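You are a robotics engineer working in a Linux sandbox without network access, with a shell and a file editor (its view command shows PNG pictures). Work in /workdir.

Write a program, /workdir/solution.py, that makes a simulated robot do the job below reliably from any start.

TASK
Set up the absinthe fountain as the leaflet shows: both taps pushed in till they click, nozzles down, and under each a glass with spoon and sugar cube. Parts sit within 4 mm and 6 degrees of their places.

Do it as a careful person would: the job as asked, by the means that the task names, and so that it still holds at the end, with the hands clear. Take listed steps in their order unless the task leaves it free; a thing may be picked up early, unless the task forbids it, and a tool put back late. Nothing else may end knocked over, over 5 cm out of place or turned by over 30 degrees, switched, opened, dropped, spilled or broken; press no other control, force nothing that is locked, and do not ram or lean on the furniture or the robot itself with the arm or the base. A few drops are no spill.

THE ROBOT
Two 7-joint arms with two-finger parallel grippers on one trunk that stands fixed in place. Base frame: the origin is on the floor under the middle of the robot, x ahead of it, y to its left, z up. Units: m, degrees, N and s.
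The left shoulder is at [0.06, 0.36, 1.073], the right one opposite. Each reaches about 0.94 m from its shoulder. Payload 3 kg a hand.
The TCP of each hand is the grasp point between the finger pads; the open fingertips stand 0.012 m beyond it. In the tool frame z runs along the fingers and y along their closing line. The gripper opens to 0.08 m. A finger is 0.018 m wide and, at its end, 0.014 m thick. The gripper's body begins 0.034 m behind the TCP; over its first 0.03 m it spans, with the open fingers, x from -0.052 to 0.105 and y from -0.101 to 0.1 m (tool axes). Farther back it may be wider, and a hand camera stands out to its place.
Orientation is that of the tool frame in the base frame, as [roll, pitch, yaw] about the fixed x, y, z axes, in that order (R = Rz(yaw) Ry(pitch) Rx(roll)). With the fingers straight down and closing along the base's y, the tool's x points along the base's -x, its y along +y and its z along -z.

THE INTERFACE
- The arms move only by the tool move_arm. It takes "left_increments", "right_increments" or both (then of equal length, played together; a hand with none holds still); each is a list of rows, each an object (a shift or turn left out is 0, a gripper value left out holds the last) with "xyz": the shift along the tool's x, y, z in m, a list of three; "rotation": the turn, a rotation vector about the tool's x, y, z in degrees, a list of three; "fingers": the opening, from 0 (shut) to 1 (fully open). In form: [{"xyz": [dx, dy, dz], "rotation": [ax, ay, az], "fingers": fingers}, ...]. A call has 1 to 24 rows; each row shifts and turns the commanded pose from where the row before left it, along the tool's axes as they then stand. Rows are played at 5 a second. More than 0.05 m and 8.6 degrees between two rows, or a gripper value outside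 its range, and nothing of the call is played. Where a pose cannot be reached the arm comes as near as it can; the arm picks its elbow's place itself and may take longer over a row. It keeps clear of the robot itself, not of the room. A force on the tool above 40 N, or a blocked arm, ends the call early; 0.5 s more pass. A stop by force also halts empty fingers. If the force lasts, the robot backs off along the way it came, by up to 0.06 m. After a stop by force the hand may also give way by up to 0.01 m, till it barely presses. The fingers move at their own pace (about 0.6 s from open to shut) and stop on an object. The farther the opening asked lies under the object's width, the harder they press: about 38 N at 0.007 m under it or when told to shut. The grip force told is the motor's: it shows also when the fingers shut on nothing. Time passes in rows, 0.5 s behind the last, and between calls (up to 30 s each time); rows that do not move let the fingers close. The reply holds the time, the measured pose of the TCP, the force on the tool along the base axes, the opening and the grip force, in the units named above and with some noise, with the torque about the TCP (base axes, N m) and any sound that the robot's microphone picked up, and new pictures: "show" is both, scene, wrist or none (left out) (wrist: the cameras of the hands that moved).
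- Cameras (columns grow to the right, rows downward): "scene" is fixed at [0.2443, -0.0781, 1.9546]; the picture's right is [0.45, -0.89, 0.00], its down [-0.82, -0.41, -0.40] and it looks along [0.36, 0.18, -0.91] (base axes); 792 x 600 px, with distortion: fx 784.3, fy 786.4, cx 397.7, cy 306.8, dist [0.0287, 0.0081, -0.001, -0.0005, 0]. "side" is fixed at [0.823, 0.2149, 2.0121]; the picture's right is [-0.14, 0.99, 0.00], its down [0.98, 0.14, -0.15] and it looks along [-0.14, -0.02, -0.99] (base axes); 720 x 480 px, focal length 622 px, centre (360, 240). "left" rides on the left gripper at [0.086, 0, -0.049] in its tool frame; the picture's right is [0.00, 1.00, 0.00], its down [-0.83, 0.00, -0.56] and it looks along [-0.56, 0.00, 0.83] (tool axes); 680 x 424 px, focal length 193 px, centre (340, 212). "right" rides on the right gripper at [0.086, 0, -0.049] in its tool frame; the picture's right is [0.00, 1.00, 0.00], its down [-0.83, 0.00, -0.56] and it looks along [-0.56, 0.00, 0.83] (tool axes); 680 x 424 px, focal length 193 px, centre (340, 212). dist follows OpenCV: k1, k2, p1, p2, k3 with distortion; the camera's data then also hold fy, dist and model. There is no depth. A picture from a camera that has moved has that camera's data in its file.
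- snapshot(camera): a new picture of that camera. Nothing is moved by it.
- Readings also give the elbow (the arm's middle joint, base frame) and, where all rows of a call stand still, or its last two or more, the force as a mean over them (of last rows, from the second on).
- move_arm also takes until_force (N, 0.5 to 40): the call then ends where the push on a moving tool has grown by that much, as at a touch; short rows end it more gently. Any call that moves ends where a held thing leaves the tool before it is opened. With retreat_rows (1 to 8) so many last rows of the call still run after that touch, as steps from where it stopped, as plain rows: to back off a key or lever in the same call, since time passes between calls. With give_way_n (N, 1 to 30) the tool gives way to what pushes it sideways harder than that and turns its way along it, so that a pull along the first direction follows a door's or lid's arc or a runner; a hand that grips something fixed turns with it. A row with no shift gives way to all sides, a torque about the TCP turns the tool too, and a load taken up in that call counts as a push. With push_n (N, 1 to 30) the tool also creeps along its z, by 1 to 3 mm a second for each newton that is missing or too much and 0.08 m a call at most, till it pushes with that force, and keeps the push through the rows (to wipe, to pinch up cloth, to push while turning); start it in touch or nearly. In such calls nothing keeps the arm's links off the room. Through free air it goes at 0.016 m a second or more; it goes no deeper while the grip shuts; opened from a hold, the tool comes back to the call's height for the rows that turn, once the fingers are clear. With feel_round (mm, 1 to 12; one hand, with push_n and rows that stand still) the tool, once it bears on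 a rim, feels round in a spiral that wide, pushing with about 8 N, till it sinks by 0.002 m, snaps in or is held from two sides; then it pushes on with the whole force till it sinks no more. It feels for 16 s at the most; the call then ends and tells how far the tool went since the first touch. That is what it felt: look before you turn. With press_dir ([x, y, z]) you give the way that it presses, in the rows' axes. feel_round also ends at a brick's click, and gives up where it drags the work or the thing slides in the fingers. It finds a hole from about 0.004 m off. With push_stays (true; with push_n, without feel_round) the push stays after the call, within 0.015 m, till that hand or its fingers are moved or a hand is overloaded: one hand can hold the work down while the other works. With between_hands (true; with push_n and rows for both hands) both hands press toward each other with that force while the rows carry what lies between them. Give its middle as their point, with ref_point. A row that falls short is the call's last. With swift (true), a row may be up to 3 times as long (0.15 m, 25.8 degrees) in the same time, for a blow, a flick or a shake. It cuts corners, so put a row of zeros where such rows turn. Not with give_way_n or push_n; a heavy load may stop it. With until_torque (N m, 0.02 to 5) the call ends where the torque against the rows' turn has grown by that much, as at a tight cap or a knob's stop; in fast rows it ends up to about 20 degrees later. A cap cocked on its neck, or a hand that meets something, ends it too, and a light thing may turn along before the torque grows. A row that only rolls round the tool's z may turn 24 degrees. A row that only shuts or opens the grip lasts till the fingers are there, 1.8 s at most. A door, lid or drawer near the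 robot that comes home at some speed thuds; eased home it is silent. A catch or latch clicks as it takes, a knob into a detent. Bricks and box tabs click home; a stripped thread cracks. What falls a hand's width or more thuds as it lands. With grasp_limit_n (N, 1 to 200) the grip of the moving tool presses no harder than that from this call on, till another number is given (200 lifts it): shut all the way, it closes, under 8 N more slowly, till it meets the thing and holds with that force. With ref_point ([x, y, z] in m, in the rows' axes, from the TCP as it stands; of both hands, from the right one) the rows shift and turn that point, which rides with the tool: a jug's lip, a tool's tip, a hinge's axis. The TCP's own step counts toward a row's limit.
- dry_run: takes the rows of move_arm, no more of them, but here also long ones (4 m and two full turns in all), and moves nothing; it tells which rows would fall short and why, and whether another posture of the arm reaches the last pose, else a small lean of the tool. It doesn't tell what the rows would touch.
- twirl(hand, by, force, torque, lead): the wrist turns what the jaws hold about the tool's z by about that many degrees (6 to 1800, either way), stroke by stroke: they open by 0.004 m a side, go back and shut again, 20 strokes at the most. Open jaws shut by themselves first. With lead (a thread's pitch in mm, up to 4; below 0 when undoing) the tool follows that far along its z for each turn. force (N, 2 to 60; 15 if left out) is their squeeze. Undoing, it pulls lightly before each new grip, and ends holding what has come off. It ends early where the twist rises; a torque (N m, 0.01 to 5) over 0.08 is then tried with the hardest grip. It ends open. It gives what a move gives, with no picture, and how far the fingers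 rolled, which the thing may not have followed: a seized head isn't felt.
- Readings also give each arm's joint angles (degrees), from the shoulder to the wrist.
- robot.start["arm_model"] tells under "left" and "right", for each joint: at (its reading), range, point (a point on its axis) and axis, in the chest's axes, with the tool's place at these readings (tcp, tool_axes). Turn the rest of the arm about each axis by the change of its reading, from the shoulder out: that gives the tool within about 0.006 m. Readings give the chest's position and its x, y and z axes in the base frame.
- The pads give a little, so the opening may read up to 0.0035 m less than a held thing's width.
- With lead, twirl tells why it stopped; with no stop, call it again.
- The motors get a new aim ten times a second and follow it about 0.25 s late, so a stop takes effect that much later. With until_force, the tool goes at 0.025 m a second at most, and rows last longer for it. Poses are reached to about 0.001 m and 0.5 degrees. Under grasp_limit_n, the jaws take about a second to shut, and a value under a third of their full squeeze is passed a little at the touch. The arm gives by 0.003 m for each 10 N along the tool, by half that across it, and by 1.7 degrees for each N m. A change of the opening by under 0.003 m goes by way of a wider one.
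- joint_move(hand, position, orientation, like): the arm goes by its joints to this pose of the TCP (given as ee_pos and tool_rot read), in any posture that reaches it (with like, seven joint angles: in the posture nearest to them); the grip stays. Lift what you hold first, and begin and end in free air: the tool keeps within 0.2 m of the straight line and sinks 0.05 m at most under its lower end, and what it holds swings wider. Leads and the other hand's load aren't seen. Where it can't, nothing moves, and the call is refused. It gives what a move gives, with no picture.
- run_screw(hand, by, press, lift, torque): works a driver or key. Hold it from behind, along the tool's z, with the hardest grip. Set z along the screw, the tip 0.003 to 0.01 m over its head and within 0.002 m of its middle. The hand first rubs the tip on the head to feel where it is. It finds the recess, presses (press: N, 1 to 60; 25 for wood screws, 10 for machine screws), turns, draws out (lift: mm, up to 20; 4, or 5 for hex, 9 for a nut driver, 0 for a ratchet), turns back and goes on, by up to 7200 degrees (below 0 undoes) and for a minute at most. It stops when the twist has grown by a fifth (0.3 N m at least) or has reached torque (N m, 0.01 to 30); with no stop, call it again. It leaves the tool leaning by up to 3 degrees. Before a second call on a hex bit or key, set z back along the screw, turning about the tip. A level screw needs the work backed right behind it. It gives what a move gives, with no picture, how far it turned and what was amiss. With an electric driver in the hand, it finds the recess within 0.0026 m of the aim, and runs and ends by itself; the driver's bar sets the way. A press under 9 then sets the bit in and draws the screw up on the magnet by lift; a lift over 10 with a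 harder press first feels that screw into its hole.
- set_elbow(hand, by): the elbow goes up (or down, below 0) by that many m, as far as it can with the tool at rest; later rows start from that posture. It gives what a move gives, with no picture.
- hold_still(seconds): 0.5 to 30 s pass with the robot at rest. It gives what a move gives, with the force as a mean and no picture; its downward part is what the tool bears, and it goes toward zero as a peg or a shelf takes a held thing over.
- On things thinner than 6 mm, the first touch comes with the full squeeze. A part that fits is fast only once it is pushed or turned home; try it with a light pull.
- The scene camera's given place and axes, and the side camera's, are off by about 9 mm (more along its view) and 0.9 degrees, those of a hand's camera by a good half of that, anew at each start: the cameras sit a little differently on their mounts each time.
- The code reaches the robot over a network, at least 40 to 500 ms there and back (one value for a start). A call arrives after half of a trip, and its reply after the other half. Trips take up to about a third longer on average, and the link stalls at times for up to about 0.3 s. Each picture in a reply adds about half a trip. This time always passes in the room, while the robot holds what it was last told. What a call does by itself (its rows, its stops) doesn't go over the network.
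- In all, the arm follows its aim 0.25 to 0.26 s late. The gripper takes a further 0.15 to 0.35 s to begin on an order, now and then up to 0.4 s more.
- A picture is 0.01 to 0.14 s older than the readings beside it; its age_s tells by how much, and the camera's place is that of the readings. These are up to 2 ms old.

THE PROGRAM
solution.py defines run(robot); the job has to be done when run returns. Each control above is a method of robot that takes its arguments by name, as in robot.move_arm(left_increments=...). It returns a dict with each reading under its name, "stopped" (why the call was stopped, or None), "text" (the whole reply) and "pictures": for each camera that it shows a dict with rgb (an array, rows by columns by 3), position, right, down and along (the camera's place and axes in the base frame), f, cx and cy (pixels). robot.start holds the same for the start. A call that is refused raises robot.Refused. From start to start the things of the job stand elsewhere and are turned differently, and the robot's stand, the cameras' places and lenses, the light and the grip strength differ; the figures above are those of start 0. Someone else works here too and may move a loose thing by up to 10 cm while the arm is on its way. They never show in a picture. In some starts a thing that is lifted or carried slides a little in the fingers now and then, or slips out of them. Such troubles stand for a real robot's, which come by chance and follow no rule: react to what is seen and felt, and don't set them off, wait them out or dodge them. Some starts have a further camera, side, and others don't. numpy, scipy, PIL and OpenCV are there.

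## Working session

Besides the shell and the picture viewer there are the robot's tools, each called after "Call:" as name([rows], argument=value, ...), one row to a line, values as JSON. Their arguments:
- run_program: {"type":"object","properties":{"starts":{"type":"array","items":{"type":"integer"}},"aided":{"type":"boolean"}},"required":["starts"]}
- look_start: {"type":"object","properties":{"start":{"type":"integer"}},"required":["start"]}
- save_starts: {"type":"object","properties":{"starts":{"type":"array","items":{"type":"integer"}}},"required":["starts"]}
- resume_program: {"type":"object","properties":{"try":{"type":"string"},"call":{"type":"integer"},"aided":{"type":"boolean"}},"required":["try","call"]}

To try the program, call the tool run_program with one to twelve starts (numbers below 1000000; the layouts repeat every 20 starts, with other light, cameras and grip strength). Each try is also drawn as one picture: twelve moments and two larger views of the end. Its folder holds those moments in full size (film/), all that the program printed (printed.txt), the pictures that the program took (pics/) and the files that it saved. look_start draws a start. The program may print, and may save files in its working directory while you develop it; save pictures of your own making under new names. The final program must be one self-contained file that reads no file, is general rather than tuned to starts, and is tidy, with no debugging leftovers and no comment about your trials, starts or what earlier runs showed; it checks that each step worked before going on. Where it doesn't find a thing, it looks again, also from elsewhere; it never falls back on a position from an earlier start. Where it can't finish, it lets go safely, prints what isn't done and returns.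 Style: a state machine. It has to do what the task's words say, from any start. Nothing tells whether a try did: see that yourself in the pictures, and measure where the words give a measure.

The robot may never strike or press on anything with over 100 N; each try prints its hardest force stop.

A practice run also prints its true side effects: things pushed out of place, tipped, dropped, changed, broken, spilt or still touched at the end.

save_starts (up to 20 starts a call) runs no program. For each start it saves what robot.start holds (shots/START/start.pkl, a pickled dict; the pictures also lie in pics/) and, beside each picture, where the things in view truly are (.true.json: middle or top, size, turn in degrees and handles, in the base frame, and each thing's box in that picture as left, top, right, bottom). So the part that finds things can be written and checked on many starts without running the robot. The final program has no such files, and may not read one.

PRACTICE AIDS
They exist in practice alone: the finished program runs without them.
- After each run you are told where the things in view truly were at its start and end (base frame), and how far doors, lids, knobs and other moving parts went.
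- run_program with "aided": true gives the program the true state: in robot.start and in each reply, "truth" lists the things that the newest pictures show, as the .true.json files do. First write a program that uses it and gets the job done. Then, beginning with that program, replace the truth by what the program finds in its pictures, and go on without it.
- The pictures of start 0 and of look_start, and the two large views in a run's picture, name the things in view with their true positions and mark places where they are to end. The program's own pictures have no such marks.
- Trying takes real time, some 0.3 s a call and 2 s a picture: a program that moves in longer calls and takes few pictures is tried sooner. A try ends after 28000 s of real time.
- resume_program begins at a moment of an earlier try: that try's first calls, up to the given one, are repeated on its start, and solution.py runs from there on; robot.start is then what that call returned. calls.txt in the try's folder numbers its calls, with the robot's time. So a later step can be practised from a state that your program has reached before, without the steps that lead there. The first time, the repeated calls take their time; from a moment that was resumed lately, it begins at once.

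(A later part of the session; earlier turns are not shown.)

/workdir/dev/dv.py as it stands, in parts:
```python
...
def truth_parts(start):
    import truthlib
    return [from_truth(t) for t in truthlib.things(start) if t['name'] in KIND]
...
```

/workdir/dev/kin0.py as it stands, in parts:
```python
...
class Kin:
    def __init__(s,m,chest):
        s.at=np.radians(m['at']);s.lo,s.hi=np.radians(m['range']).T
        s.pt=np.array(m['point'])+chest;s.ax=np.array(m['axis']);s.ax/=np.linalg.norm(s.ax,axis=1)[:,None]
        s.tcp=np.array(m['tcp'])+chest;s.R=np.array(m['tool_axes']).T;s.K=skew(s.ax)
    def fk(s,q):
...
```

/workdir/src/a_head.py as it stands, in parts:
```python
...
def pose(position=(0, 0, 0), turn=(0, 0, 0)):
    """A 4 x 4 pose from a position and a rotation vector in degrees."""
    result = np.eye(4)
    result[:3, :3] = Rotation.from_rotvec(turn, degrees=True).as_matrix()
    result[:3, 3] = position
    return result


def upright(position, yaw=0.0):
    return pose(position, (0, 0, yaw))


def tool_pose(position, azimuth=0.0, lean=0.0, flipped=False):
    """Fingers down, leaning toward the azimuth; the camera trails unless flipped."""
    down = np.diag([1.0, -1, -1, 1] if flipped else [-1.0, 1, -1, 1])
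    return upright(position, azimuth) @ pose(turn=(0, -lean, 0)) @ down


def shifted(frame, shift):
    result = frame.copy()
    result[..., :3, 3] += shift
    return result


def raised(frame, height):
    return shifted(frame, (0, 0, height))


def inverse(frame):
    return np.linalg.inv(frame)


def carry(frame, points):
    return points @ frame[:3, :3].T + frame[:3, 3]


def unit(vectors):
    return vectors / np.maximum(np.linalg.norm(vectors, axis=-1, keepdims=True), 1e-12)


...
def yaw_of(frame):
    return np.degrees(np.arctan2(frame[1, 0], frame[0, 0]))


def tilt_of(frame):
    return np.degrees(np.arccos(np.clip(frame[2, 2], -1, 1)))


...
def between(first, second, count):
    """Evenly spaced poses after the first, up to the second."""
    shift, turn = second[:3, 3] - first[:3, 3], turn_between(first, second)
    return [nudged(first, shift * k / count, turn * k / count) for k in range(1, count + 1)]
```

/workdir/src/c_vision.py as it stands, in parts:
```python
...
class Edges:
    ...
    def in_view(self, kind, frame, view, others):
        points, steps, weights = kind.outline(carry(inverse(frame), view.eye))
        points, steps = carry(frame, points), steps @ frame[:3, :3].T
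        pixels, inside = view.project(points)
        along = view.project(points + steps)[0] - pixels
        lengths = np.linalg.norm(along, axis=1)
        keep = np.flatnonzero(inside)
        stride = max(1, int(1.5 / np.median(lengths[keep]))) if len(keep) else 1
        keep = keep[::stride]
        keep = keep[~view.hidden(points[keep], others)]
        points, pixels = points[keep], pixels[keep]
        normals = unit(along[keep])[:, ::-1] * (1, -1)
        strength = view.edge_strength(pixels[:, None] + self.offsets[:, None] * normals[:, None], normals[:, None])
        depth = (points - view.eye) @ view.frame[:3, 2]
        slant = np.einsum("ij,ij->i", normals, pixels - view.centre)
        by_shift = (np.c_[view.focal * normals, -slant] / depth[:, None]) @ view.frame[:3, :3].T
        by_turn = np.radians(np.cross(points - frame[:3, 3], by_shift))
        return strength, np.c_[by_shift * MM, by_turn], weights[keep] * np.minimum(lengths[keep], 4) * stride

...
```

View /tmp/a.png

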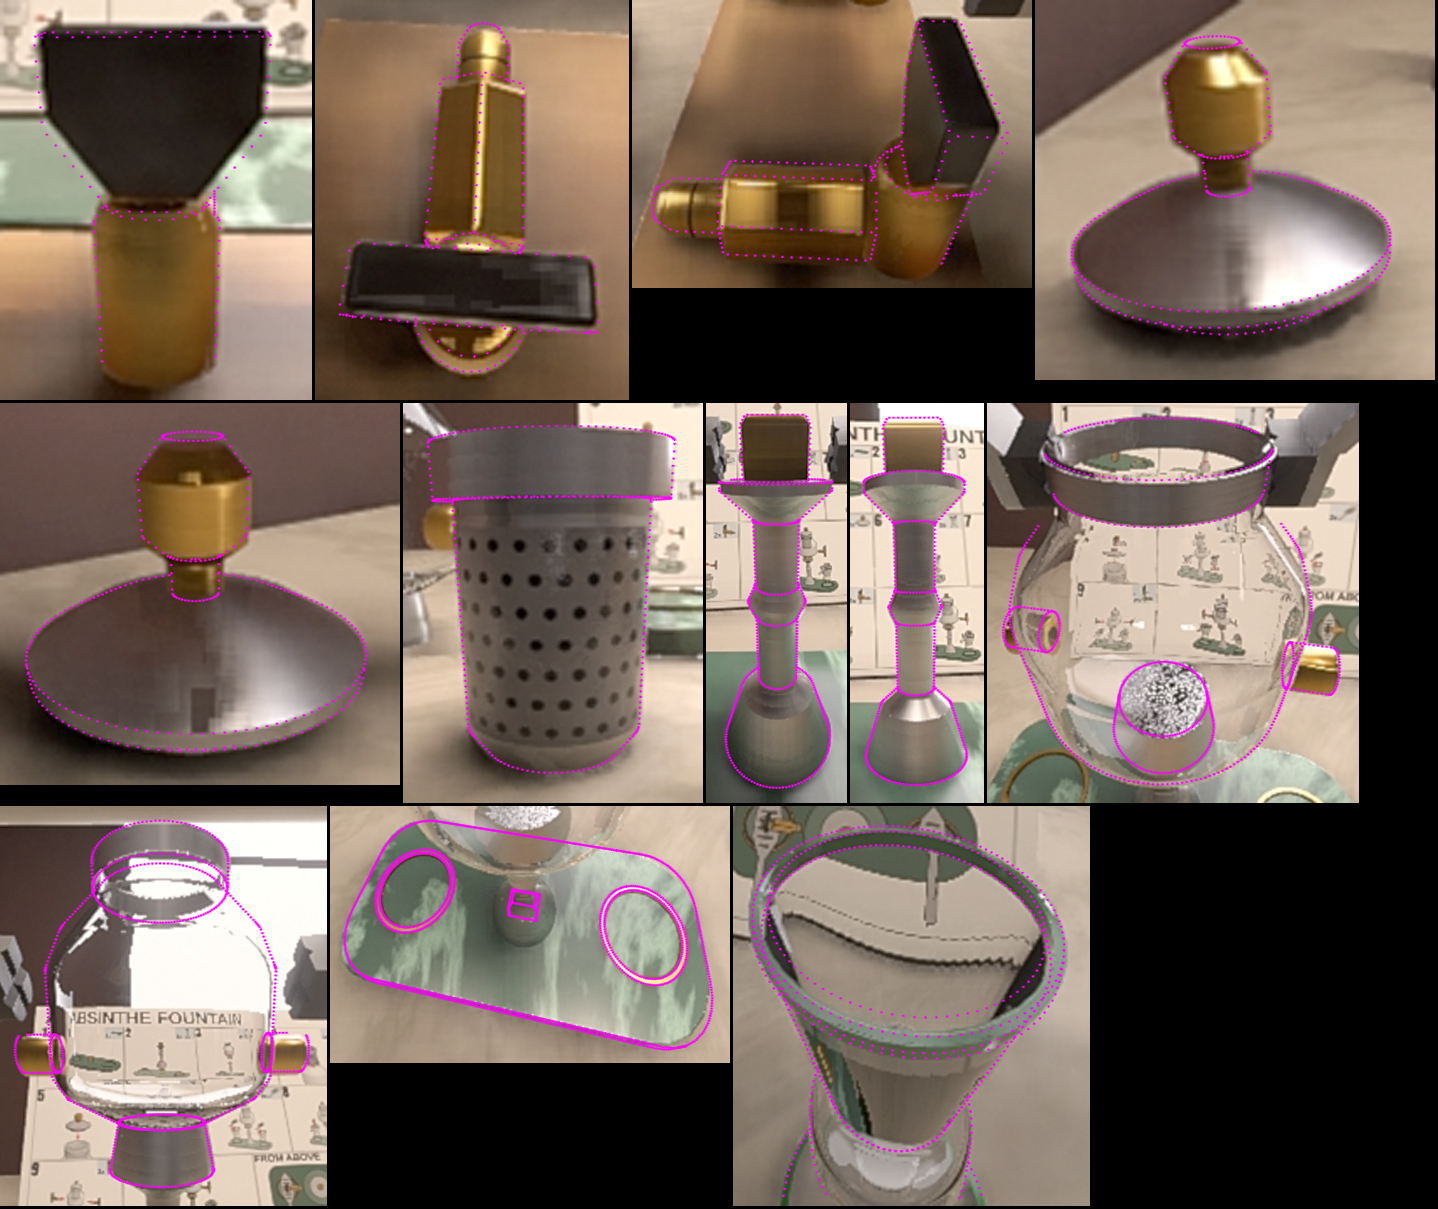

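```bash
cd /workdir; cat > src/e_arm.py <<'E'
# ---------------------------------------------------------------- the arms and what they must keep clear of

def balls(radius, xs, ys, zs):
    return [(x * MM, y * MM, z * MM, radius * MM) for x in xs for y in ys for z in zs]


HAND_BALLS = np.array(
    balls(9, (-12, 12), np.linspace(-90, 90, 11), (-42,)) + balls(23, (0,), np.linspace(-81, 81, 9), (-57,))
    + balls(29, (0,), np.linspace(-76, 76, 7), (-82,)) + balls(16, (-40,), (-10, 10), (-59, -78))
    + balls(22, (97,), (0,), (-66,)) + balls(12, (68,), (0,), (-78,)) + balls(12, (45,), (0,), (-88,))
    + balls(50, (0,), (0,), (-135, -175)) + balls(32, (0,), (-65, 65), (-122,)) + balls(58, (0,), (0,), (-220,)))


def hand_balls(opening):
    """Balls (x, y, z, radius) that fill a hand, in its tool frame."""
    half = opening / MM / 2
    fingers = (balls(7, (-3, 3), (-half - 7, half + 7), (4, -4)) + balls(11, (0,), (-half - 15, half + 15), (-16, -27)))
    return np.vstack([HAND_BALLS, fingers])


def skin(kind):
    """Small balls over the surface of a part."""
    points = kind.samples[:, :3]
    _, chosen = np.unique(np.rint(points / 0.014), axis=0, return_index=True)
    return np.c_[points[chosen], np.full(len(chosen), 4 * MM)]


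def posed(frames, local_balls):
    """The balls at each of an array of poses."""
    centres = np.einsum("...ij,kj->...ki", frames[..., :3, :3], local_balls[:, :3]) + frames[..., None, :3, 3]
    return np.concatenate([centres, np.broadcast_to(local_balls[:, 3:], centres.shape[:-1] + (1,))], -1)


def prism_distance(points, half_x, half_y, corner, bottom, top):
    dx, dy = np.abs(points[:, 0]) - half_x + corner, np.abs(points[:, 1]) - half_y + corner
    flat = np.hypot(np.maximum(dx, 0), np.maximum(dy, 0)) + np.minimum(np.maximum(dx, dy), 0) - corner
    dz = np.maximum(bottom - points[:, 2], points[:, 2] - top)
    return np.hypot(np.maximum(flat, 0), np.maximum(dz, 0)) + np.minimum(np.maximum(flat, dz), 0)


@dataclass
class Room:
    """The table's height and edges, the wall along its left edge, and the leaflet's pose."""
    table: float
    front: float
    right: float
    wall: float
    leaflet: np.ndarray


class Obstacles:
    FAR = 0.03

    def __init__(self, room, parts, other_balls=()):
        self.room, self.parts, self.other_balls = room, list(parts), other_balls

    def without(self, *parts):
        return Obstacles(self.room, [part for part in self.parts if part not in parts], self.other_balls)

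    def including(self, *parts):
        return Obstacles(self.room, self.parts + list(parts), self.other_balls)

    def clearance(self, all_balls):
        """The least free space round each set of balls, up to FAR."""
        points, radii = all_balls[..., :3].reshape(-1, 3), all_balls[..., 3].ravel()
        room = self.room
        free = np.minimum(np.hypot(np.maximum(room.front - points[:, 0], 0), np.maximum(points[:, 2] - room.table, 0)),
                          room.wall - 0.012 - points[:, 1])
        free = np.minimum(free, prism_distance(carry(inverse(room.leaflet), points), 0.16, 0.222, 0, -0.1, 0.008))
        for part in self.parts:
            offset = points - carry(part.frame, part.kind.middle)
            near = np.flatnonzero(np.einsum("ij,ij->i", offset, offset) < (part.kind.reach + self.FAR + radii) ** 2)
            local = carry(inverse(part.frame), points[near]) / MM
            for x, *shape in part.kind.bulk:
                free[near] = np.minimum(free[near], prism_distance(local - (x, 0, 0), *shape) * MM)
        if len(self.other_balls):
            centres = self.other_balls[:, :3]
            near = np.flatnonzero(((points > centres.min(0) - 0.2) & (points < centres.max(0) + 0.2)).all(1))
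            for *centre, radius in self.other_balls:
                free[near] = np.minimum(free[near], np.linalg.norm(points[near] - centre, axis=1) - radius - 0.01)
        return np.minimum((free - radii).reshape(all_balls.shape[:-1]).min(-1), self.FAR)


class Arm:
    """Kinematics of one arm, for many postures at once. Joint angles are in degrees."""

    ELBOW, STRAIGHTEST = 3, 36.0
    SEEDS = np.array([(-0.6 * swivel, 30, swivel, 100, 0, 50, roll)
                      for swivel in (-50, 0, 50) for roll in (-160, -45, 70)], float)

    def __init__(self, model, chest):
        self.at = np.array(model["at"])
        self.low, self.high = np.array(model["range"], float).T
        self.low[self.ELBOW] = self.STRAIGHTEST
        self.points = carry(chest, np.array(model["point"]))
        self.axes = unit(np.array(model["axis"])) @ chest[:3, :3].T
        self.crosses = np.cross(np.eye(3), self.axes[:, None])
        self.tool = chest @ pose(model["tcp"])
        self.tool[:3, :3] = chest[:3, :3] @ Rotation.from_matrix(np.transpose(model["tool_axes"])).as_matrix()
        self.shoulder, elbow, wrist = self.points[[0, 3, 5]]
        self.span = np.linalg.norm(elbow - self.shoulder) + np.linalg.norm(wrist - elbow)
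        self.wrist = carry(inverse(self.tool), wrist)

    def forward(self, joints):
        """Tool poses, and the points and axes of the joints."""
        turn, shift = np.tile(np.eye(3), (len(joints), 1, 1)), np.zeros((len(joints), 3))
        points, axes = [], []
        for point, axis, cross, angle in zip(self.points, self.axes, self.crosses, np.radians(joints - self.at).T):
            points.append(turn @ point + shift)
            axes.append(turn @ axis)
            angle = angle[:, None, None]
            turn = turn @ (np.eye(3) + np.sin(angle) * cross + (1 - np.cos(angle)) * (cross @ cross))
            shift = points[-1] - turn @ point
        tools = np.tile(np.eye(4), (len(joints), 1, 1))
        tools[:, :3, :3], tools[:, :3, 3] = turn, shift
        return tools @ self.tool, np.stack(points, 1), np.stack(axes, 1)

    def spare_reach(self, tools):
        """How much farther the arm could stretch at these tool poses."""
        offset = tools[..., :3, 3] + self.wrist[2] * tools[..., :3, 2] - self.shoulder
        along = np.einsum("...i,...i", offset, tools[..., :3, 2])
        across = np.sqrt(np.einsum("...i,...i", offset, offset) - along ** 2)
        return self.span - np.hypot(along, across - np.hypot(*self.wrist[:2]))

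    def step(self, joints, goals, damping):
        """One least-motion step toward the goals, and how far off they were."""
        tools, points, axes = self.forward(joints)
        turn = Rotation.from_matrix(goals[:, :3, :3] @ tools[:, :3, :3].transpose(0, 2, 1)).as_rotvec()
        error = np.c_[goals[:, :3, 3] - tools[:, :3, 3], 0.2 * turn]
        columns = np.concatenate([np.cross(axes, tools[:, None, :3, 3] - points), 0.2 * axes], 2)
        normal = columns.transpose(0, 2, 1) @ columns + damping * np.eye(6)
        change = np.degrees(columns @ np.linalg.solve(normal, error[..., None]))[..., 0]
        change *= 25 / np.maximum(np.abs(change).max(1, keepdims=True), 25)
        return np.clip(joints + change, self.low, self.high), np.linalg.norm(error, axis=1)

    def postures(self, goals):
        """Several postures for each goal, and which of them reach it."""
        joints, goals = np.tile(self.SEEDS, (len(goals), 1)), np.repeat(goals, len(self.SEEDS), 0)
        for damping in [3e-3] * 10 + [3e-4] * 6 + [1e-5] * 5:
            joints, error = self.step(joints, goals, damping)
        reached = (error < 0.5 * MM) & (self.leeway(joints) > 2)
        return joints.reshape(-1, len(self.SEEDS), 7), reached.reshape(-1, len(self.SEEDS))

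    def follow(self, joints, path):
        """The postures that the arm takes along a path of tool poses, and whether it gets through."""
        history, through = [], np.ones(len(joints), bool)
        for goal in path:
            before = joints
            for _ in range(3):
                joints, error = self.step(joints, np.broadcast_to(goal, (len(joints), 4, 4)), 1e-5)
            through &= (error < MM) & (np.abs(joints - before).max(1) < 16) & (self.leeway(joints) > 1)
            history.append(joints)
        return np.stack(history, 1), through

    def leeway(self, joints):
        return np.minimum(joints - self.low, self.high - joints).min(-1)

    def link_balls(self, joints):
        """Balls that fill the arm from the elbow to the wrist."""
        _, points, axes = self.forward(joints.reshape(-1, 7))
        elbow, wrist = points[:, 3], points[:, 5]
        found = [(wrist, 0.062)] + [(elbow + share * (wrist - elbow), 0.075) for share in (0.25, 0.5)]
        for side in (-1, 1):
            found += [(elbow + side * 0.05 * axes[:, 3], 0.075), (wrist + side * 0.07 * axes[:, 5], 0.055),
                      (wrist + 0.25 * (elbow - wrist) + side * 0.07 * axes[:, 5], 0.055)]
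        result = np.stack([np.c_[centres, np.full(len(centres), radius)] for centres, radius in found], 1)
        return result.reshape(joints.shape[:-1] + result.shape[1:])

    def all_balls(self, joints, local_balls):
        return np.concatenate([self.link_balls(joints), posed(self.forward(joints)[0], local_balls)], 1)

    def joint_path(self, start, goal, local_balls, obstacles):
        """Postures that lead from one to another in straight, free joint moves; None if none is found."""
        def clearance(joints):
            return obstacles.clearance(self.all_balls(joints, local_balls))

        ends = np.array([start, goal])
        at_ends = clearance(ends)

        def free(first, second):
            line = np.linspace(first, second, int(np.abs(second - first).max() / 1.5) + 2)
            from_ends = np.abs(line[:, None] - ends).max(2)
            wanted = np.minimum((at_ends - 2 * MM + 0.8 * MM * from_ends).min(1), 0.022)
            return (clearance(line) >= wanted).all()

        if free(start, goal):
            return [goal]
        random = np.random.default_rng(0)
        trees = [[[start]], [[goal]]]
        for attempt in range(400):
            grown, other = trees[attempt % 2], trees[1 - attempt % 2]
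            branch = grown[random.integers(len(grown))]
            draw_back = random.random() * np.array([0, -35, 0, 10, 0, 0, 0])
            node = np.clip(branch[-1] + draw_back + random.normal(0, 12, 7), self.low + 4, self.high - 4)
            if not free(branch[-1], node):
                continue
            grown.append(branch + [node])
            nearest = min(other, key=lambda chain: np.abs(chain[-1] - node).sum())
            if free(node, nearest[-1]):
                chain = (grown[-1] + nearest[::-1])[::1 - 2 * (attempt % 2)]
                path, index = [], 0
                while index < len(chain) - 1:
                    index = next((k for k in range(len(chain) - 1, index + 1, -1) if free(chain[index], chain[k])),
                                 index + 1)
                    path.append(chain[index])
                return path
        return None


def dense(waypoints, stride=0.025, turn=7.0):
    """Poses along straight lines through the waypoints."""
    path = [waypoints[0]]
    for first, second in zip(waypoints, waypoints[1:]):
        distance, angle = gap(first, second)
        path += between(first, second, int(np.ceil(max(distance / stride, angle / turn) - 1e-6)))
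    return np.array(path)


E
cat > src/f_plan.py <<'E'
# ---------------------------------------------------------------- planning a move of one part

@dataclass
class Grasp:
    """The tool's pose in the part's frame, the part's width there, and how little it is liked."""
    frame: np.ndarray
    width: float
    cost: float

    @property
    def opening(self):
        return min(self.width + 0.018, 0.08)

    @property
    def release(self):
        return self.width + 0.010


def grasps_at(x, tips, width, azimuths, leans, liked_lean=0, cost=0.0):
    """Grasps whose finger tips reach down to a height; sizes in mm."""
    found = []
    for azimuth, lean, flipped in itertools.product(azimuths, leans, (False, True)):
        z = tips + 12 * np.cos(np.radians(lean)) + 9 * np.sin(np.radians(lean))
        found.append(Grasp(tool_pose(np.array([x, 0, z]) * MM, azimuth, lean, flipped), width * MM,
                           cost + abs(lean - liked_lean) / 40 + 0.1 * flipped))
    return found


AROUND, LEANS = range(0, 360, 15), (0, 12, 24, 36, 48)
GRASPS = {
    "stem": grasps_at(0, 126.5, 13, (90, 270), LEANS) + grasps_at(0, 126.5, 22, (0, 180), LEANS, cost=0.2)
    + grasps_at(0, 113, 40, AROUND, LEANS, cost=1.2),
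    "globe": grasps_at(0, 119, 58, AROUND, LEANS),
    "basket": grasps_at(0, 66, 57, AROUND, LEANS),
    "lid": grasps_at(0, 22, 17, AROUND, LEANS),
    "glass": grasps_at(0, 85, 60, AROUND, LEANS + (60,)),
    "spoon": [grasp for x in (-74, -86) for grasp in grasps_at(x, -8, 10, (0,), (0, 10, 20, 30, 40), cost=-x / 50)],
    "cube": grasps_at(0, 2.5, 16, range(0, 360, 90), LEANS + (60,)),
    "tap": grasps_at(16, -8.5, 14, (0,), (10, 14, 18, 24, 30, 36, 44), liked_lean=24),
}


@dataclass
class Goal:
    """Where a part is to go, and the shift from there at which it hovers clear before going in."""
    frame: np.ndarray
    hover: np.ndarray
    any_turn: bool = False

    def turns(self, kind):
        return range(0, 360, 15 if self.any_turn or not kind.period else kind.period)


@dataclass
class Route:
    """A way through the air: how far to lift, where to pass, and the shift from which to come in."""
    lift: float
    detour: float
    entry: np.ndarray

    def waypoints(self, start, end):
        """Poses of the part from where it has been lifted to where it hovers."""
        lifted, entry = raised(start, self.lift), shifted(end, self.entry)
        above = raised(entry, max(lifted[2, 3] - entry[2, 3], 0))
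        if not self.detour:
            return [lifted, above, entry, end]
        passing = between(lifted, above, 3)[:2]
        for frame in passing:
            frame[0, 3] = min(frame[0, 3], self.detour)
        return [lifted, *passing, above, entry, end]


@dataclass
class Plan:
    hand: str
    part: Part
    grasp: Grasp
    goal: Goal
    turn: float
    route: Route
    posture: np.ndarray
    cost: float

    @property
    def target(self):
        return self.goal.frame @ upright((0, 0, 0), self.turn)


LOOK_HEIGHT = 0.06      # of the tool over its grasp, for the look before gripping
FIRST_LIFT = 0.035


def way_out(tool):
    """Tool poses by which an open hand leaves a part that it has set down."""
    return [tool, tool @ pose((0, 0, -0.02)), raised(tool @ pose((0, 0, -0.045)), 0.01)]


def tightness(clearance):
    """A cost that grows as the free space runs out."""
    return np.where(clearance < MM, np.inf, 1.5 * (1 - np.clip(clearance / 0.015, 0, 1)) ** 2)


def station_costs(arm, tools, approach, opening, obstacles):
    """The cost of each tool pose as a place to grip or let go; approach gives the poses leading there."""
    keys, first, back = np.unique(tools.round(5).reshape(len(tools), -1) + 0.0, axis=0, return_index=True,
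                                  return_inverse=True)
    costs = np.full(len(keys), np.inf)
    for index, tool in enumerate(tools[first]):
        if arm.spare_reach(tool) > 4 * MM:
            path = np.array(approach(tool))
            spare = arm.spare_reach(path).min()
            if spare > 4 * MM:
                free = obstacles.clearance(posed(path, hand_balls(opening[first[index]]))).min()
                costs[index] = tightness(free) + (1 - min(spare / 0.04, 1)) ** 2
    usable = np.flatnonzero(np.isfinite(costs))
    if len(usable):
        joints, reached = arm.postures(tools[first[usable]])
        leeway = np.where(reached, arm.leeway(joints), 0).max(1)
        costs[usable] += np.where(leeway > 0, (1 - np.minimum(leeway / 25, 1)) ** 2, np.inf)
    return costs[back.ravel()]


def routes(start, end, grasp, part, obstacles):
    """Free routes for hand and part, each with its cost, the best first."""
    load = np.vstack([posed(grasp.frame, hand_balls(grasp.width)), skin(part.kind)])
    backward = -unit((end @ grasp.frame)[:3, 2] * (1, 1, 0)) * 0.08
    entries = [np.zeros(3), backward, np.array([-0.09, 0, 0]), backward + (-0.07, 0, 0)]
    level = end[2, 3] - start[2, 3]
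    lifts = sorted({FIRST_LIFT, 0.08, 0.125, 0.17, max(level, FIRST_LIFT)})
    found = []
    for detour in (0.0, min(start[0, 3], end[0, 3] - 0.19)):
        for lift, entry in itertools.product(lifts, entries):
            route = Route(lift, detour, entry)
            path = dense([raised(start, FIRST_LIFT)] + route.waypoints(start, end), 0.02, 12)
            free = obstacles.clearance(posed(path, load))
            from_ends = np.linalg.norm(path[:, None, :3, 3] - path[[0, -1], :3, 3], axis=2).min(1)
            length = np.linalg.norm(np.diff(path[:, :3, 3], axis=0), axis=1).sum()
            if free.min() > MM:
                cost = tightness(free + 0.3 * np.maximum(0.04 - from_ends, 0) - 4 * MM).max() + length + 2 * lift
                found.append((cost, route))
        if any(np.isfinite(cost) for cost, _ in found):
            break
    return sorted((item for item in found if np.isfinite(item[0])), key=lambda item: item[0])


def tool_path(start, target, hover, grasp, route):
    """All the poses of the tool in one move of a part."""
    carried = dense([start] + route.waypoints(start, shifted(target, hover)) + [target]) @ grasp.frame
    return np.concatenate([dense([raised(carried[0], LOOK_HEIGHT), carried[0]]), carried, dense(way_out(carried[-1]))])


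def plan_move(arms, part, goal, obstacles_for, avoid=()):
    """The best way found for one hand to take a part to its goal, or None."""
    grasps, turns = GRASPS[part.kind.name], goal.turns(part.kind)
    frames = np.array([grasp.frame for grasp in grasps])
    targets = np.array([goal.frame @ upright((0, 0, 0), turn) for turn in turns])
    turning = np.array([gap(part.frame, target)[1] for target in targets])
    choices = []
    for hand, arm in arms.items():
        obstacles = obstacles_for(hand).without(part)
        pick = station_costs(arm, part.frame @ frames, lambda tool: [raised(tool, z) for z in (0, 0.02, LOOK_HEIGHT)],
                             [grasp.opening for grasp in grasps], obstacles.including(part))
        usable = np.flatnonzero(np.isfinite(pick))
        if not len(usable):
            continue
        place = station_costs(arm, (targets[None] @ frames[usable, None]).reshape(-1, 4, 4),
                              lambda tool: way_out(tool) + [shifted(tool, goal.hover)],
                              np.repeat([grasps[k].release for k in usable], len(turns)), obstacles)
        for (k, t), cost in zip(itertools.product(usable, range(len(turns))), place):
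            cost += pick[k] + grasps[k].cost + turning[t] / 150 + 2 * avoid.count((hand, k))
            if np.isfinite(cost):
                choices.append((cost, hand, k, t))
    plans = []
    for cost, hand, k, t in sorted(choices)[:40]:
        if len(plans) >= 4:
            break
        arm, grasp, obstacles = arms[hand], grasps[k], obstacles_for(hand).without(part)
        joints, reached = arm.postures(raised(part.frame @ grasp.frame, LOOK_HEIGHT)[None])
        seeds = joints[reached]
        if not len(seeds):
            continue
        for route_cost, route in routes(part.frame, shifted(targets[t], goal.hover), grasp, part, obstacles)[:3]:
            history, through = arm.follow(seeds, tool_path(part.frame, targets[t], goal.hover, grasp, route))
            strain = (tightness(obstacles.clearance(arm.link_balls(history)).min(1) - 0.01)
                      + (1 - np.minimum(arm.leeway(history).min(1) / 20, 1)) ** 2
                      + np.abs(np.diff(history, axis=1)).max((1, 2)) / 15 + np.abs(seeds[:, 2]) / 200)
            strain[~through] = np.inf
            if np.isfinite(strain.min()):
                plans.append(Plan(hand, part, grasp, goal, turns[t], route, seeds[strain.argmin()],
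                                  cost + route_cost + strain.min()))
                break
    return min(plans, key=lambda plan: plan.cost, default=None)


E
cat >> dev/dv.py <<'E'
def start_of(st): return pickle.load(open(f'/workdir/shots/{st%20}/start.pkl','rb'))
def arms_of(s):
    chest=pose(s['chest position']);chest[:3,:3]=np.transpose(s['chest axes'])
    return {h:Arm(s['arm_model'][h],chest) for h in HANDS}
DISHY={0:-.135,1:-.285,2:-.135,3:-.135,4:-.185,5:-.235,6:-.285,7:-.085,8:-.235,9:-.235,10:-.135,11:-.185,12:-.135,13:-.185,14:-.185,15:-.135,16:-.285,17:-.285,18:-.285,19:-.285}
def room_of(st):
    d=DISHY[st%20]
    return Room(.74,.52,d-.14,d+.87,upright((1.005,d+.295,.87))@pose(turn=(0,-60,0)))
E
cat > dev/plantest.py <<'E'
import time
exec(open('/workdir/dev/dv.py').read())
def goals(base):
    up=lambda z:np.array([0,0,z])
    B=base.frame if np.sin(np.radians(yaw_of(base.frame)))>0 else base.frame@upright((0,0,0),180)
    G=[(STEM,Goal(raised(B,.016),up(.034))),(GLOBE,Goal(raised(B,.141),up(.03))),(BASKET,Goal(raised(B,.211),up(.075))),(LID,Goal(raised(B,.281),up(.02)))]
    for k,z,h in ((GLASS,.016,.014),(SPOON,.115,.012),(CUBE,.117,.012)):
        for s in (1,-1): G.append((k,Goal(B@upright((s*.098,0,z),-90),up(h))))
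    for s in (1,-1):
        f=B@upright((s*.098,0,.198),180*(s>0));G.append((TAP,Goal(f,-f[:3,0]*.022)))
    return G
def desc(p):
    t=p.part.frame@p.grasp.frame;u=p.target@p.grasp.frame
    az=lambda t:np.degrees(np.arctan2(-t[1,0],-t[0,0]))
    return f"{p.part.kind.name[:3]}:{p.hand[0].upper()}{180-tilt_of(t):.0f}({az(t):.0f}>{az(u):.0f}){p.cost:.1f}"
if __name__=='__main__':
  for st in map(int,sys.argv[1:]):
    arms=arms_of(start_of(st));room=room_of(st);P=truth_parts(st);base=[p for p in P if p.kind is BASE][0]
    out=[];t=time.time()
    for k,g in goals(base):
        pl=[plan_move(arms,p,g,lambda h:Obstacles(room,P)) for p in P if p.kind is k and not p.placed]
        pl=[p for p in pl if p]
        if pl: p=min(pl,key=lambda p:p.cost);out.append(desc(p));part=p.part
        else: out.append(k.name.upper()+'!!');part=[p for p in P if p.kind is k and not p.placed][0]
        part.frame=g.frame;part.placed=True
    print(st,' '.join(out),'t%.0f'%(time.time()-t),flush=True)
E
export OMP_NUM_THREADS=1; (python3 dev/plantest.py 0 1 2 3 4 5 6 7 8 9 > /tmp/p1 2>&1 & python3 dev/plantest.py 10 11 12 13 14 15 16 17 18 19 > /tmp/p2 2>&1; wait); cat /tmp/p1 /tmp/p2
```

```text
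0 ste:L36(5>-5)2.9 glo:L0(-96>-65)2.6 bas:L0(85>85)2.5 lid:L0(55>55)2.0 gla:L36(-38>-65)3.7 gla:R36(45>55)2.3 spo:L10(14>-5)3.9 spo:L10(14>-5)3.1 cub:L24(-106>-95)4.5 cub:R48(-98>-95)3.7 tap:L24(-3>-95)2.7 tap:L24(-3>85)3.0 t26
1 ste:L0(-64>-76)1.7 glo:L0(90>44)2.8 bas:L12(-14>-16)2.9 lid:L12(65>44)2.4 gla:R60(173>179)4.8 gla:R36(48>74)2.3 spo:L10(3>14)3.8 spo:L0(3>14)3.0 CUBE!! cub:R24(125>104)5.6 tap:L18(15>-76)2.9 tap:R44(15>104)5.2 t25
2 ste:L0(43>90)2.6 glo:L0(-153>-75)2.9 bas:L0(-65>-60)2.9 lid:L12(-27>-30)1.8 gla:L36(-65>-75)3.4 gla:R36(45>45)2.3 spo:L0(-3>0)3.8 spo:L0(-3>0)3.0 cub:L24(-85>-90)4.2 CUBE!! tap:L24(1>-90)2.6 tap:L18(1>90)3.6 t27
3 ste:L0(-71>-86)1.7 glo:L0(-47>19)2.8 bas:L12(67>64)2.7 lid:L48(-164>-161)4.5 gla:L36(-68>-71)3.3 gla:R36(73>79)2.0 spo:L0(-5>4)3.9 spo:L10(-5>4)3.1 cub:L24(172>-86)5.0 CUBE!! tap:L24(8>-86)3.1 tap:L24(8>94)3.5 t31
4 ste:L0(-131>-91)2.1 glo:L0(-145>-106)2.7 bas:L0(86>74)2.7 lid:L0(55>59)2.0 GLASS!! gla:R36(54>59)2.1 spo:L0(10>-1)3.7 spo:R0(10>-1)3.0 cub:L24(-26>-91)4.5 CUBE!! tap:L24(1>-91)2.9 tap:R24(1>89)2.9 t22
5 ste:L0(-100>-90)2.0 glo:L0(-13>-75)2.9 bas:L0(-55>-60)2.8 lid:L0(45>45)2.2 GLASS!! gla:R36(36>60)2.3 spo:L0(2>0)3.7 spo:R0(2>0)3.0 CUBE!! CUBE!! tap:L18(17>-90)3.1 tap:R24(17>90)2.8 t23
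6 ste:L12(-76>-6)3.1 glo:L12(-3>-21)2.8 bas:L24(-16>-21)2.8 lid:L24(68>9)2.9 GLASS!! gla:R36(67>69)1.9 spo:L0(7>-6)4.0 spo:L40(-173>174)4.5 CUBE!! CUBE!! tap:L24(8>-96)3.5 tap:R30(8>84)3.2 t21
7 ste:L24(51>-1)3.0 glo:L0(-39>-61)2.7 bas:L0(-163>-166)2.9 lid:L12(-64>-61)1.7 gla:L36(-60>-61)3.6 gla:R48(25>29)3.0 spo:L0(-13>-1)3.8 spo:L0(-13>-1)3.1 cub:L24(-77>-91)4.4 cub:L24(4>89)5.2 tap:L24(11>-91)2.8 tap:L18(11>89)3.5 t26
8 ste:L0(2>-93)2.3 glo:L0(-167>-168)2.4 bas:L0(39>42)2.8 lid:L0(-16>-18)1.7 GLASS!! gla:R36(23>57)2.5 spo:L0(-1>-3)3.8 spo:L0(-1>-3)2.9 CUBE!! cub:R24(37>87)3.9 tap:L24(-8>-93)2.8 tap:R24(-8>87)2.9 t20
9 ste:L0(-55>-99)2.1 glo:L0(-49>-24)2.6 bas:L0(102>96)3.5 lid:L24(73>66)3.1 gla:L36(-51>-69)3.6 gla:R36(102>96)2.0 spo:L0(-4>-9)4.1 spo:L0(-4>-9)3.0 CUBE!! cub:R24(58>81)3.5 tap:L18(8>-99)2.9 tap:R24(8>81)2.6 t26
10 ste:L12(-18>-86)3.1 glo:L0(-56>-56)2.5 bas:L0(-58>-56)2.6 lid:L12(-51>-56)1.8 gla:L36(-57>-56)3.2 gla:R48(54>49)2.5 spo:L0(2>4)3.9 spo:L10(2>4)3.1 cub:L24(-31>-86)4.7 CUBE!! tap:L24(-16>-86)2.7 tap:L10(-16>94)5.7 t29
11 ste:L0(-137>-76)2.6 glo:L0(-52>-46)2.8 bas:L12(-31>-31)2.4 lid:L12(-46>-46)1.9 gla:L36(-71>-61)3.3 gla:R48(46>44)2.6 spo:L0(-26>14)3.7 spo:L20(-26>14)3.8 cub:L24(2>-76)4.9 CUBE!! tap:L24(4>-76)2.6 TAP!! t24
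12 ste:L0(-163>-88)2.6 glo:L0(-156>-73)3.0 bas:L0(-83>-88)3.0 lid:L0(47>47)2.3 gla:L36(-57>-58)3.3 gla:R48(35>32)3.2 spo:L0(9>2)3.9 spo:L0(9>2)3.0 cub:L36(-25>-88)4.9 CUBE!! tap:L24(5>-88)2.9 tap:L14(5>92)4.0 t25
13 ste:L0(-68>-94)2.1 glo:L0(-55>-34)2.3 bas:L0(-27>-34)2.5 lid:L12(71>71)2.2 gla:L36(-44>-64)3.7 GLASS!! spo:L0(-9>-4)4.0 spo:L0(-9>-4)2.9 cub:L48(100>86)8.0 cub:R24(31>86)3.5 tap:L30(2>-94)2.8 tap:L24(2>86)2.9 t38
14 ste:L0(-74>-83)1.9 glo:L0(-81>-158)2.9 bas:L0(30>37)2.8 lid:L0(68>67)2.0 gla:L36(-58>-53)3.5 gla:R36(75>82)2.0 spo:L0(-0>7)3.8 spo:L0(-0>7)3.0 cub:L24(-114>-83)4.0 cub:R48(-97>-83)4.6 tap:L24(-8>-83)2.8 tap:R44(-8>97)4.8 t25
15 ste:L0(-169>-90)2.6 glo:L12(-114>-45)3.1 bas:L12(-41>-45)2.9 lid:L24(79>45)2.6 gla:L36(-58>-60)3.3 gla:R48(45>45)2.7 spo:L10(13>0)3.9 spo:L0(13>0)3.1 CUBE!! CUBE!! tap:L24(18>-90)2.8 TAP!! t21
16 ste:L0(83>84)1.8 glo:L12(5>-21)2.5 bas:L12(-27>-21)2.9 lid:L12(-53>-51)1.9 GLASS!! GLASS!! spo:L0(19>-6)4.0 spo:L0(19>-6)3.3 cub:L24(-80>-96)4.2 cub:R36(62>84)3.7 tap:L24(15>-96)3.0 tap:R24(15>84)2.7 t43
17 ste:L36(26>-3)2.7 glo:L12(-86>-18)2.9 bas:L24(15>12)3.1 lid:L12(-39>-33)2.1 GLASS!! gla:R36(63>72)2.0 spo:L0(3>-3)3.9 spo:L0(3>-3)3.0 CUBE!! cub:R24(71>87)3.1 tap:L24(9>-93)2.9 tap:R24(9>87)2.9 t22
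18 ste:L0(-34>-90)2.5 glo:L12(72>-15)3.1 bas:L12(-20>-15)2.9 lid:L12(61>15)2.6 gla:L48(-43>-45)5.0 gla:R48(33>30)2.9 spo:L0(3>-0)3.9 spo:L0(3>-0)3.1 CUBE!! cub:R48(-119>-90)4.5 tap:L24(-24>-90)2.6 tap:R36(-24>90)4.6 t24
19 ste:L0(-12>-88)2.4 glo:L0(-153>-148)2.6 bas:L12(7>2)2.9 lid:L12(61>47)2.4 GLASS!! gla:R36(60>62)2.0 spo:L0(-6>2)3.8 spo:L0(-6>2)3.0 CUBE!! CUBE!! tap:L24(25>-88)3.0 tap:R24(25>92)2.7 t20
```

```bash
cd /workdir; ls; ls src dev runs; wc -l src/*.py dev/*.py; cat src/a_head.py
```

```text
dev
geo.py
pics
runs
shots
solution.py
src
start0
truthlib.py
dev:
ba0.py
dv.py
e1.py
e2.py
e3.py
e4.py
e5.py
handov.py
iktest.py
kin0.py
ov1.py
plantest.py
rect.py
show.py
xlib.py

runs:
002_start2
003_start0
004_start0
004_start6
005_start0
006_start0
007_start0

src:
a_head.py
b_parts.py
c_vision.py
e_arm.py
f_plan.py
   98 src/a_head.py
  220 src/b_parts.py
  165 src/c_vision.py
  218 src/e_arm.py
  194 src/f_plan.py
   48 dev/ba0.py
   51 dev/dv.py
   16 dev/e1.py
   10 dev/e2.py
   14 dev/e3.py
   46 dev/e4.py
   30 dev/e5.py
   19 dev/handov.py
   34 dev/iktest.py
   17 dev/kin0.py
   16 dev/ov1.py
   26 dev/plantest.py
   27 dev/rect.py
   10 dev/show.py
   51 dev/xlib.py
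 1310 total
"""Set up the absinthe fountain as its leaflet shows.

The hand cameras are calibrated on a short survey of the table, and the parts
are found by fitting their outlines to the pictures. A state machine then takes
them in the leaflet's order: plan, look, grip, carry, seat, let go, check.
Lengths are in metres, except for the shapes of the parts, which are in mm.
"""
import itertools
from dataclasses import dataclass, field

import cv2
import numpy as np
from scipy import ndimage, signal
from scipy.optimize import least_squares
from scipy.spatial import ConvexHull
from scipy.spatial.transform import Rotation

MM = 1e-3
HANDS = ("left", "right")


# ---------------------------------------------------------------- poses

def pose(position=(0, 0, 0), turn=(0, 0, 0)):
    """A 4 x 4 pose from a position and a rotation vector in degrees."""
    result = np.eye(4)
    result[:3, :3] = Rotation.from_rotvec(turn, degrees=True).as_matrix()
    result[:3, 3] = position
    return result


def upright(position, yaw=0.0):
    return pose(position, (0, 0, yaw))


def tool_pose(position, azimuth=0.0, lean=0.0, flipped=False):
    """Fingers down, leaning toward the azimuth; the camera trails unless flipped."""
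    down = np.diag([1.0, -1, -1, 1] if flipped else [-1.0, 1, -1, 1])
    return upright(position, azimuth) @ pose(turn=(0, -lean, 0)) @ down


def shifted(frame, shift):
    result = frame.copy()
    result[..., :3, 3] += shift
    return result


def raised(frame, height):
    return shifted(frame, (0, 0, height))


def inverse(frame):
    return np.linalg.inv(frame)


def carry(frame, points):
    return points @ frame[:3, :3].T + frame[:3, 3]


def unit(vectors):
    return vectors / np.maximum(np.linalg.norm(vectors, axis=-1, keepdims=True), 1e-12)


def wrap(angle, period=360.0):
    return (angle + period / 2) % period - period / 2


def yaw_of(frame):
    return np.degrees(np.arctan2(frame[1, 0], frame[0, 0]))


def tilt_of(frame):
    return np.degrees(np.arccos(np.clip(frame[2, 2], -1, 1)))


def turn_between(first, second):
    """The rotation vector (degrees, base axes) that takes one pose to another."""
    return Rotation.from_matrix(second[:3, :3] @ first[:3, :3].T).as_rotvec(degrees=True)


def gap(first, second):
    """Distance and angle between two poses."""
    return np.linalg.norm(second[:3, 3] - first[:3, 3]), np.linalg.norm(turn_between(first, second))


def nudged(frame, shift, turn):
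    """A pose shifted along the base axes and turned about its own origin."""
    result = pose(frame[:3, 3] + shift, turn)
    result[:3, :3] = result[:3, :3] @ frame[:3, :3]
    return result


def between(first, second, count):
    """Evenly spaced poses after the first, up to the second."""
    shift, turn = second[:3, 3] - first[:3, 3], turn_between(first, second)
    return [nudged(first, shift * k / count, turn * k / count) for k in range(1, count + 1)]
```

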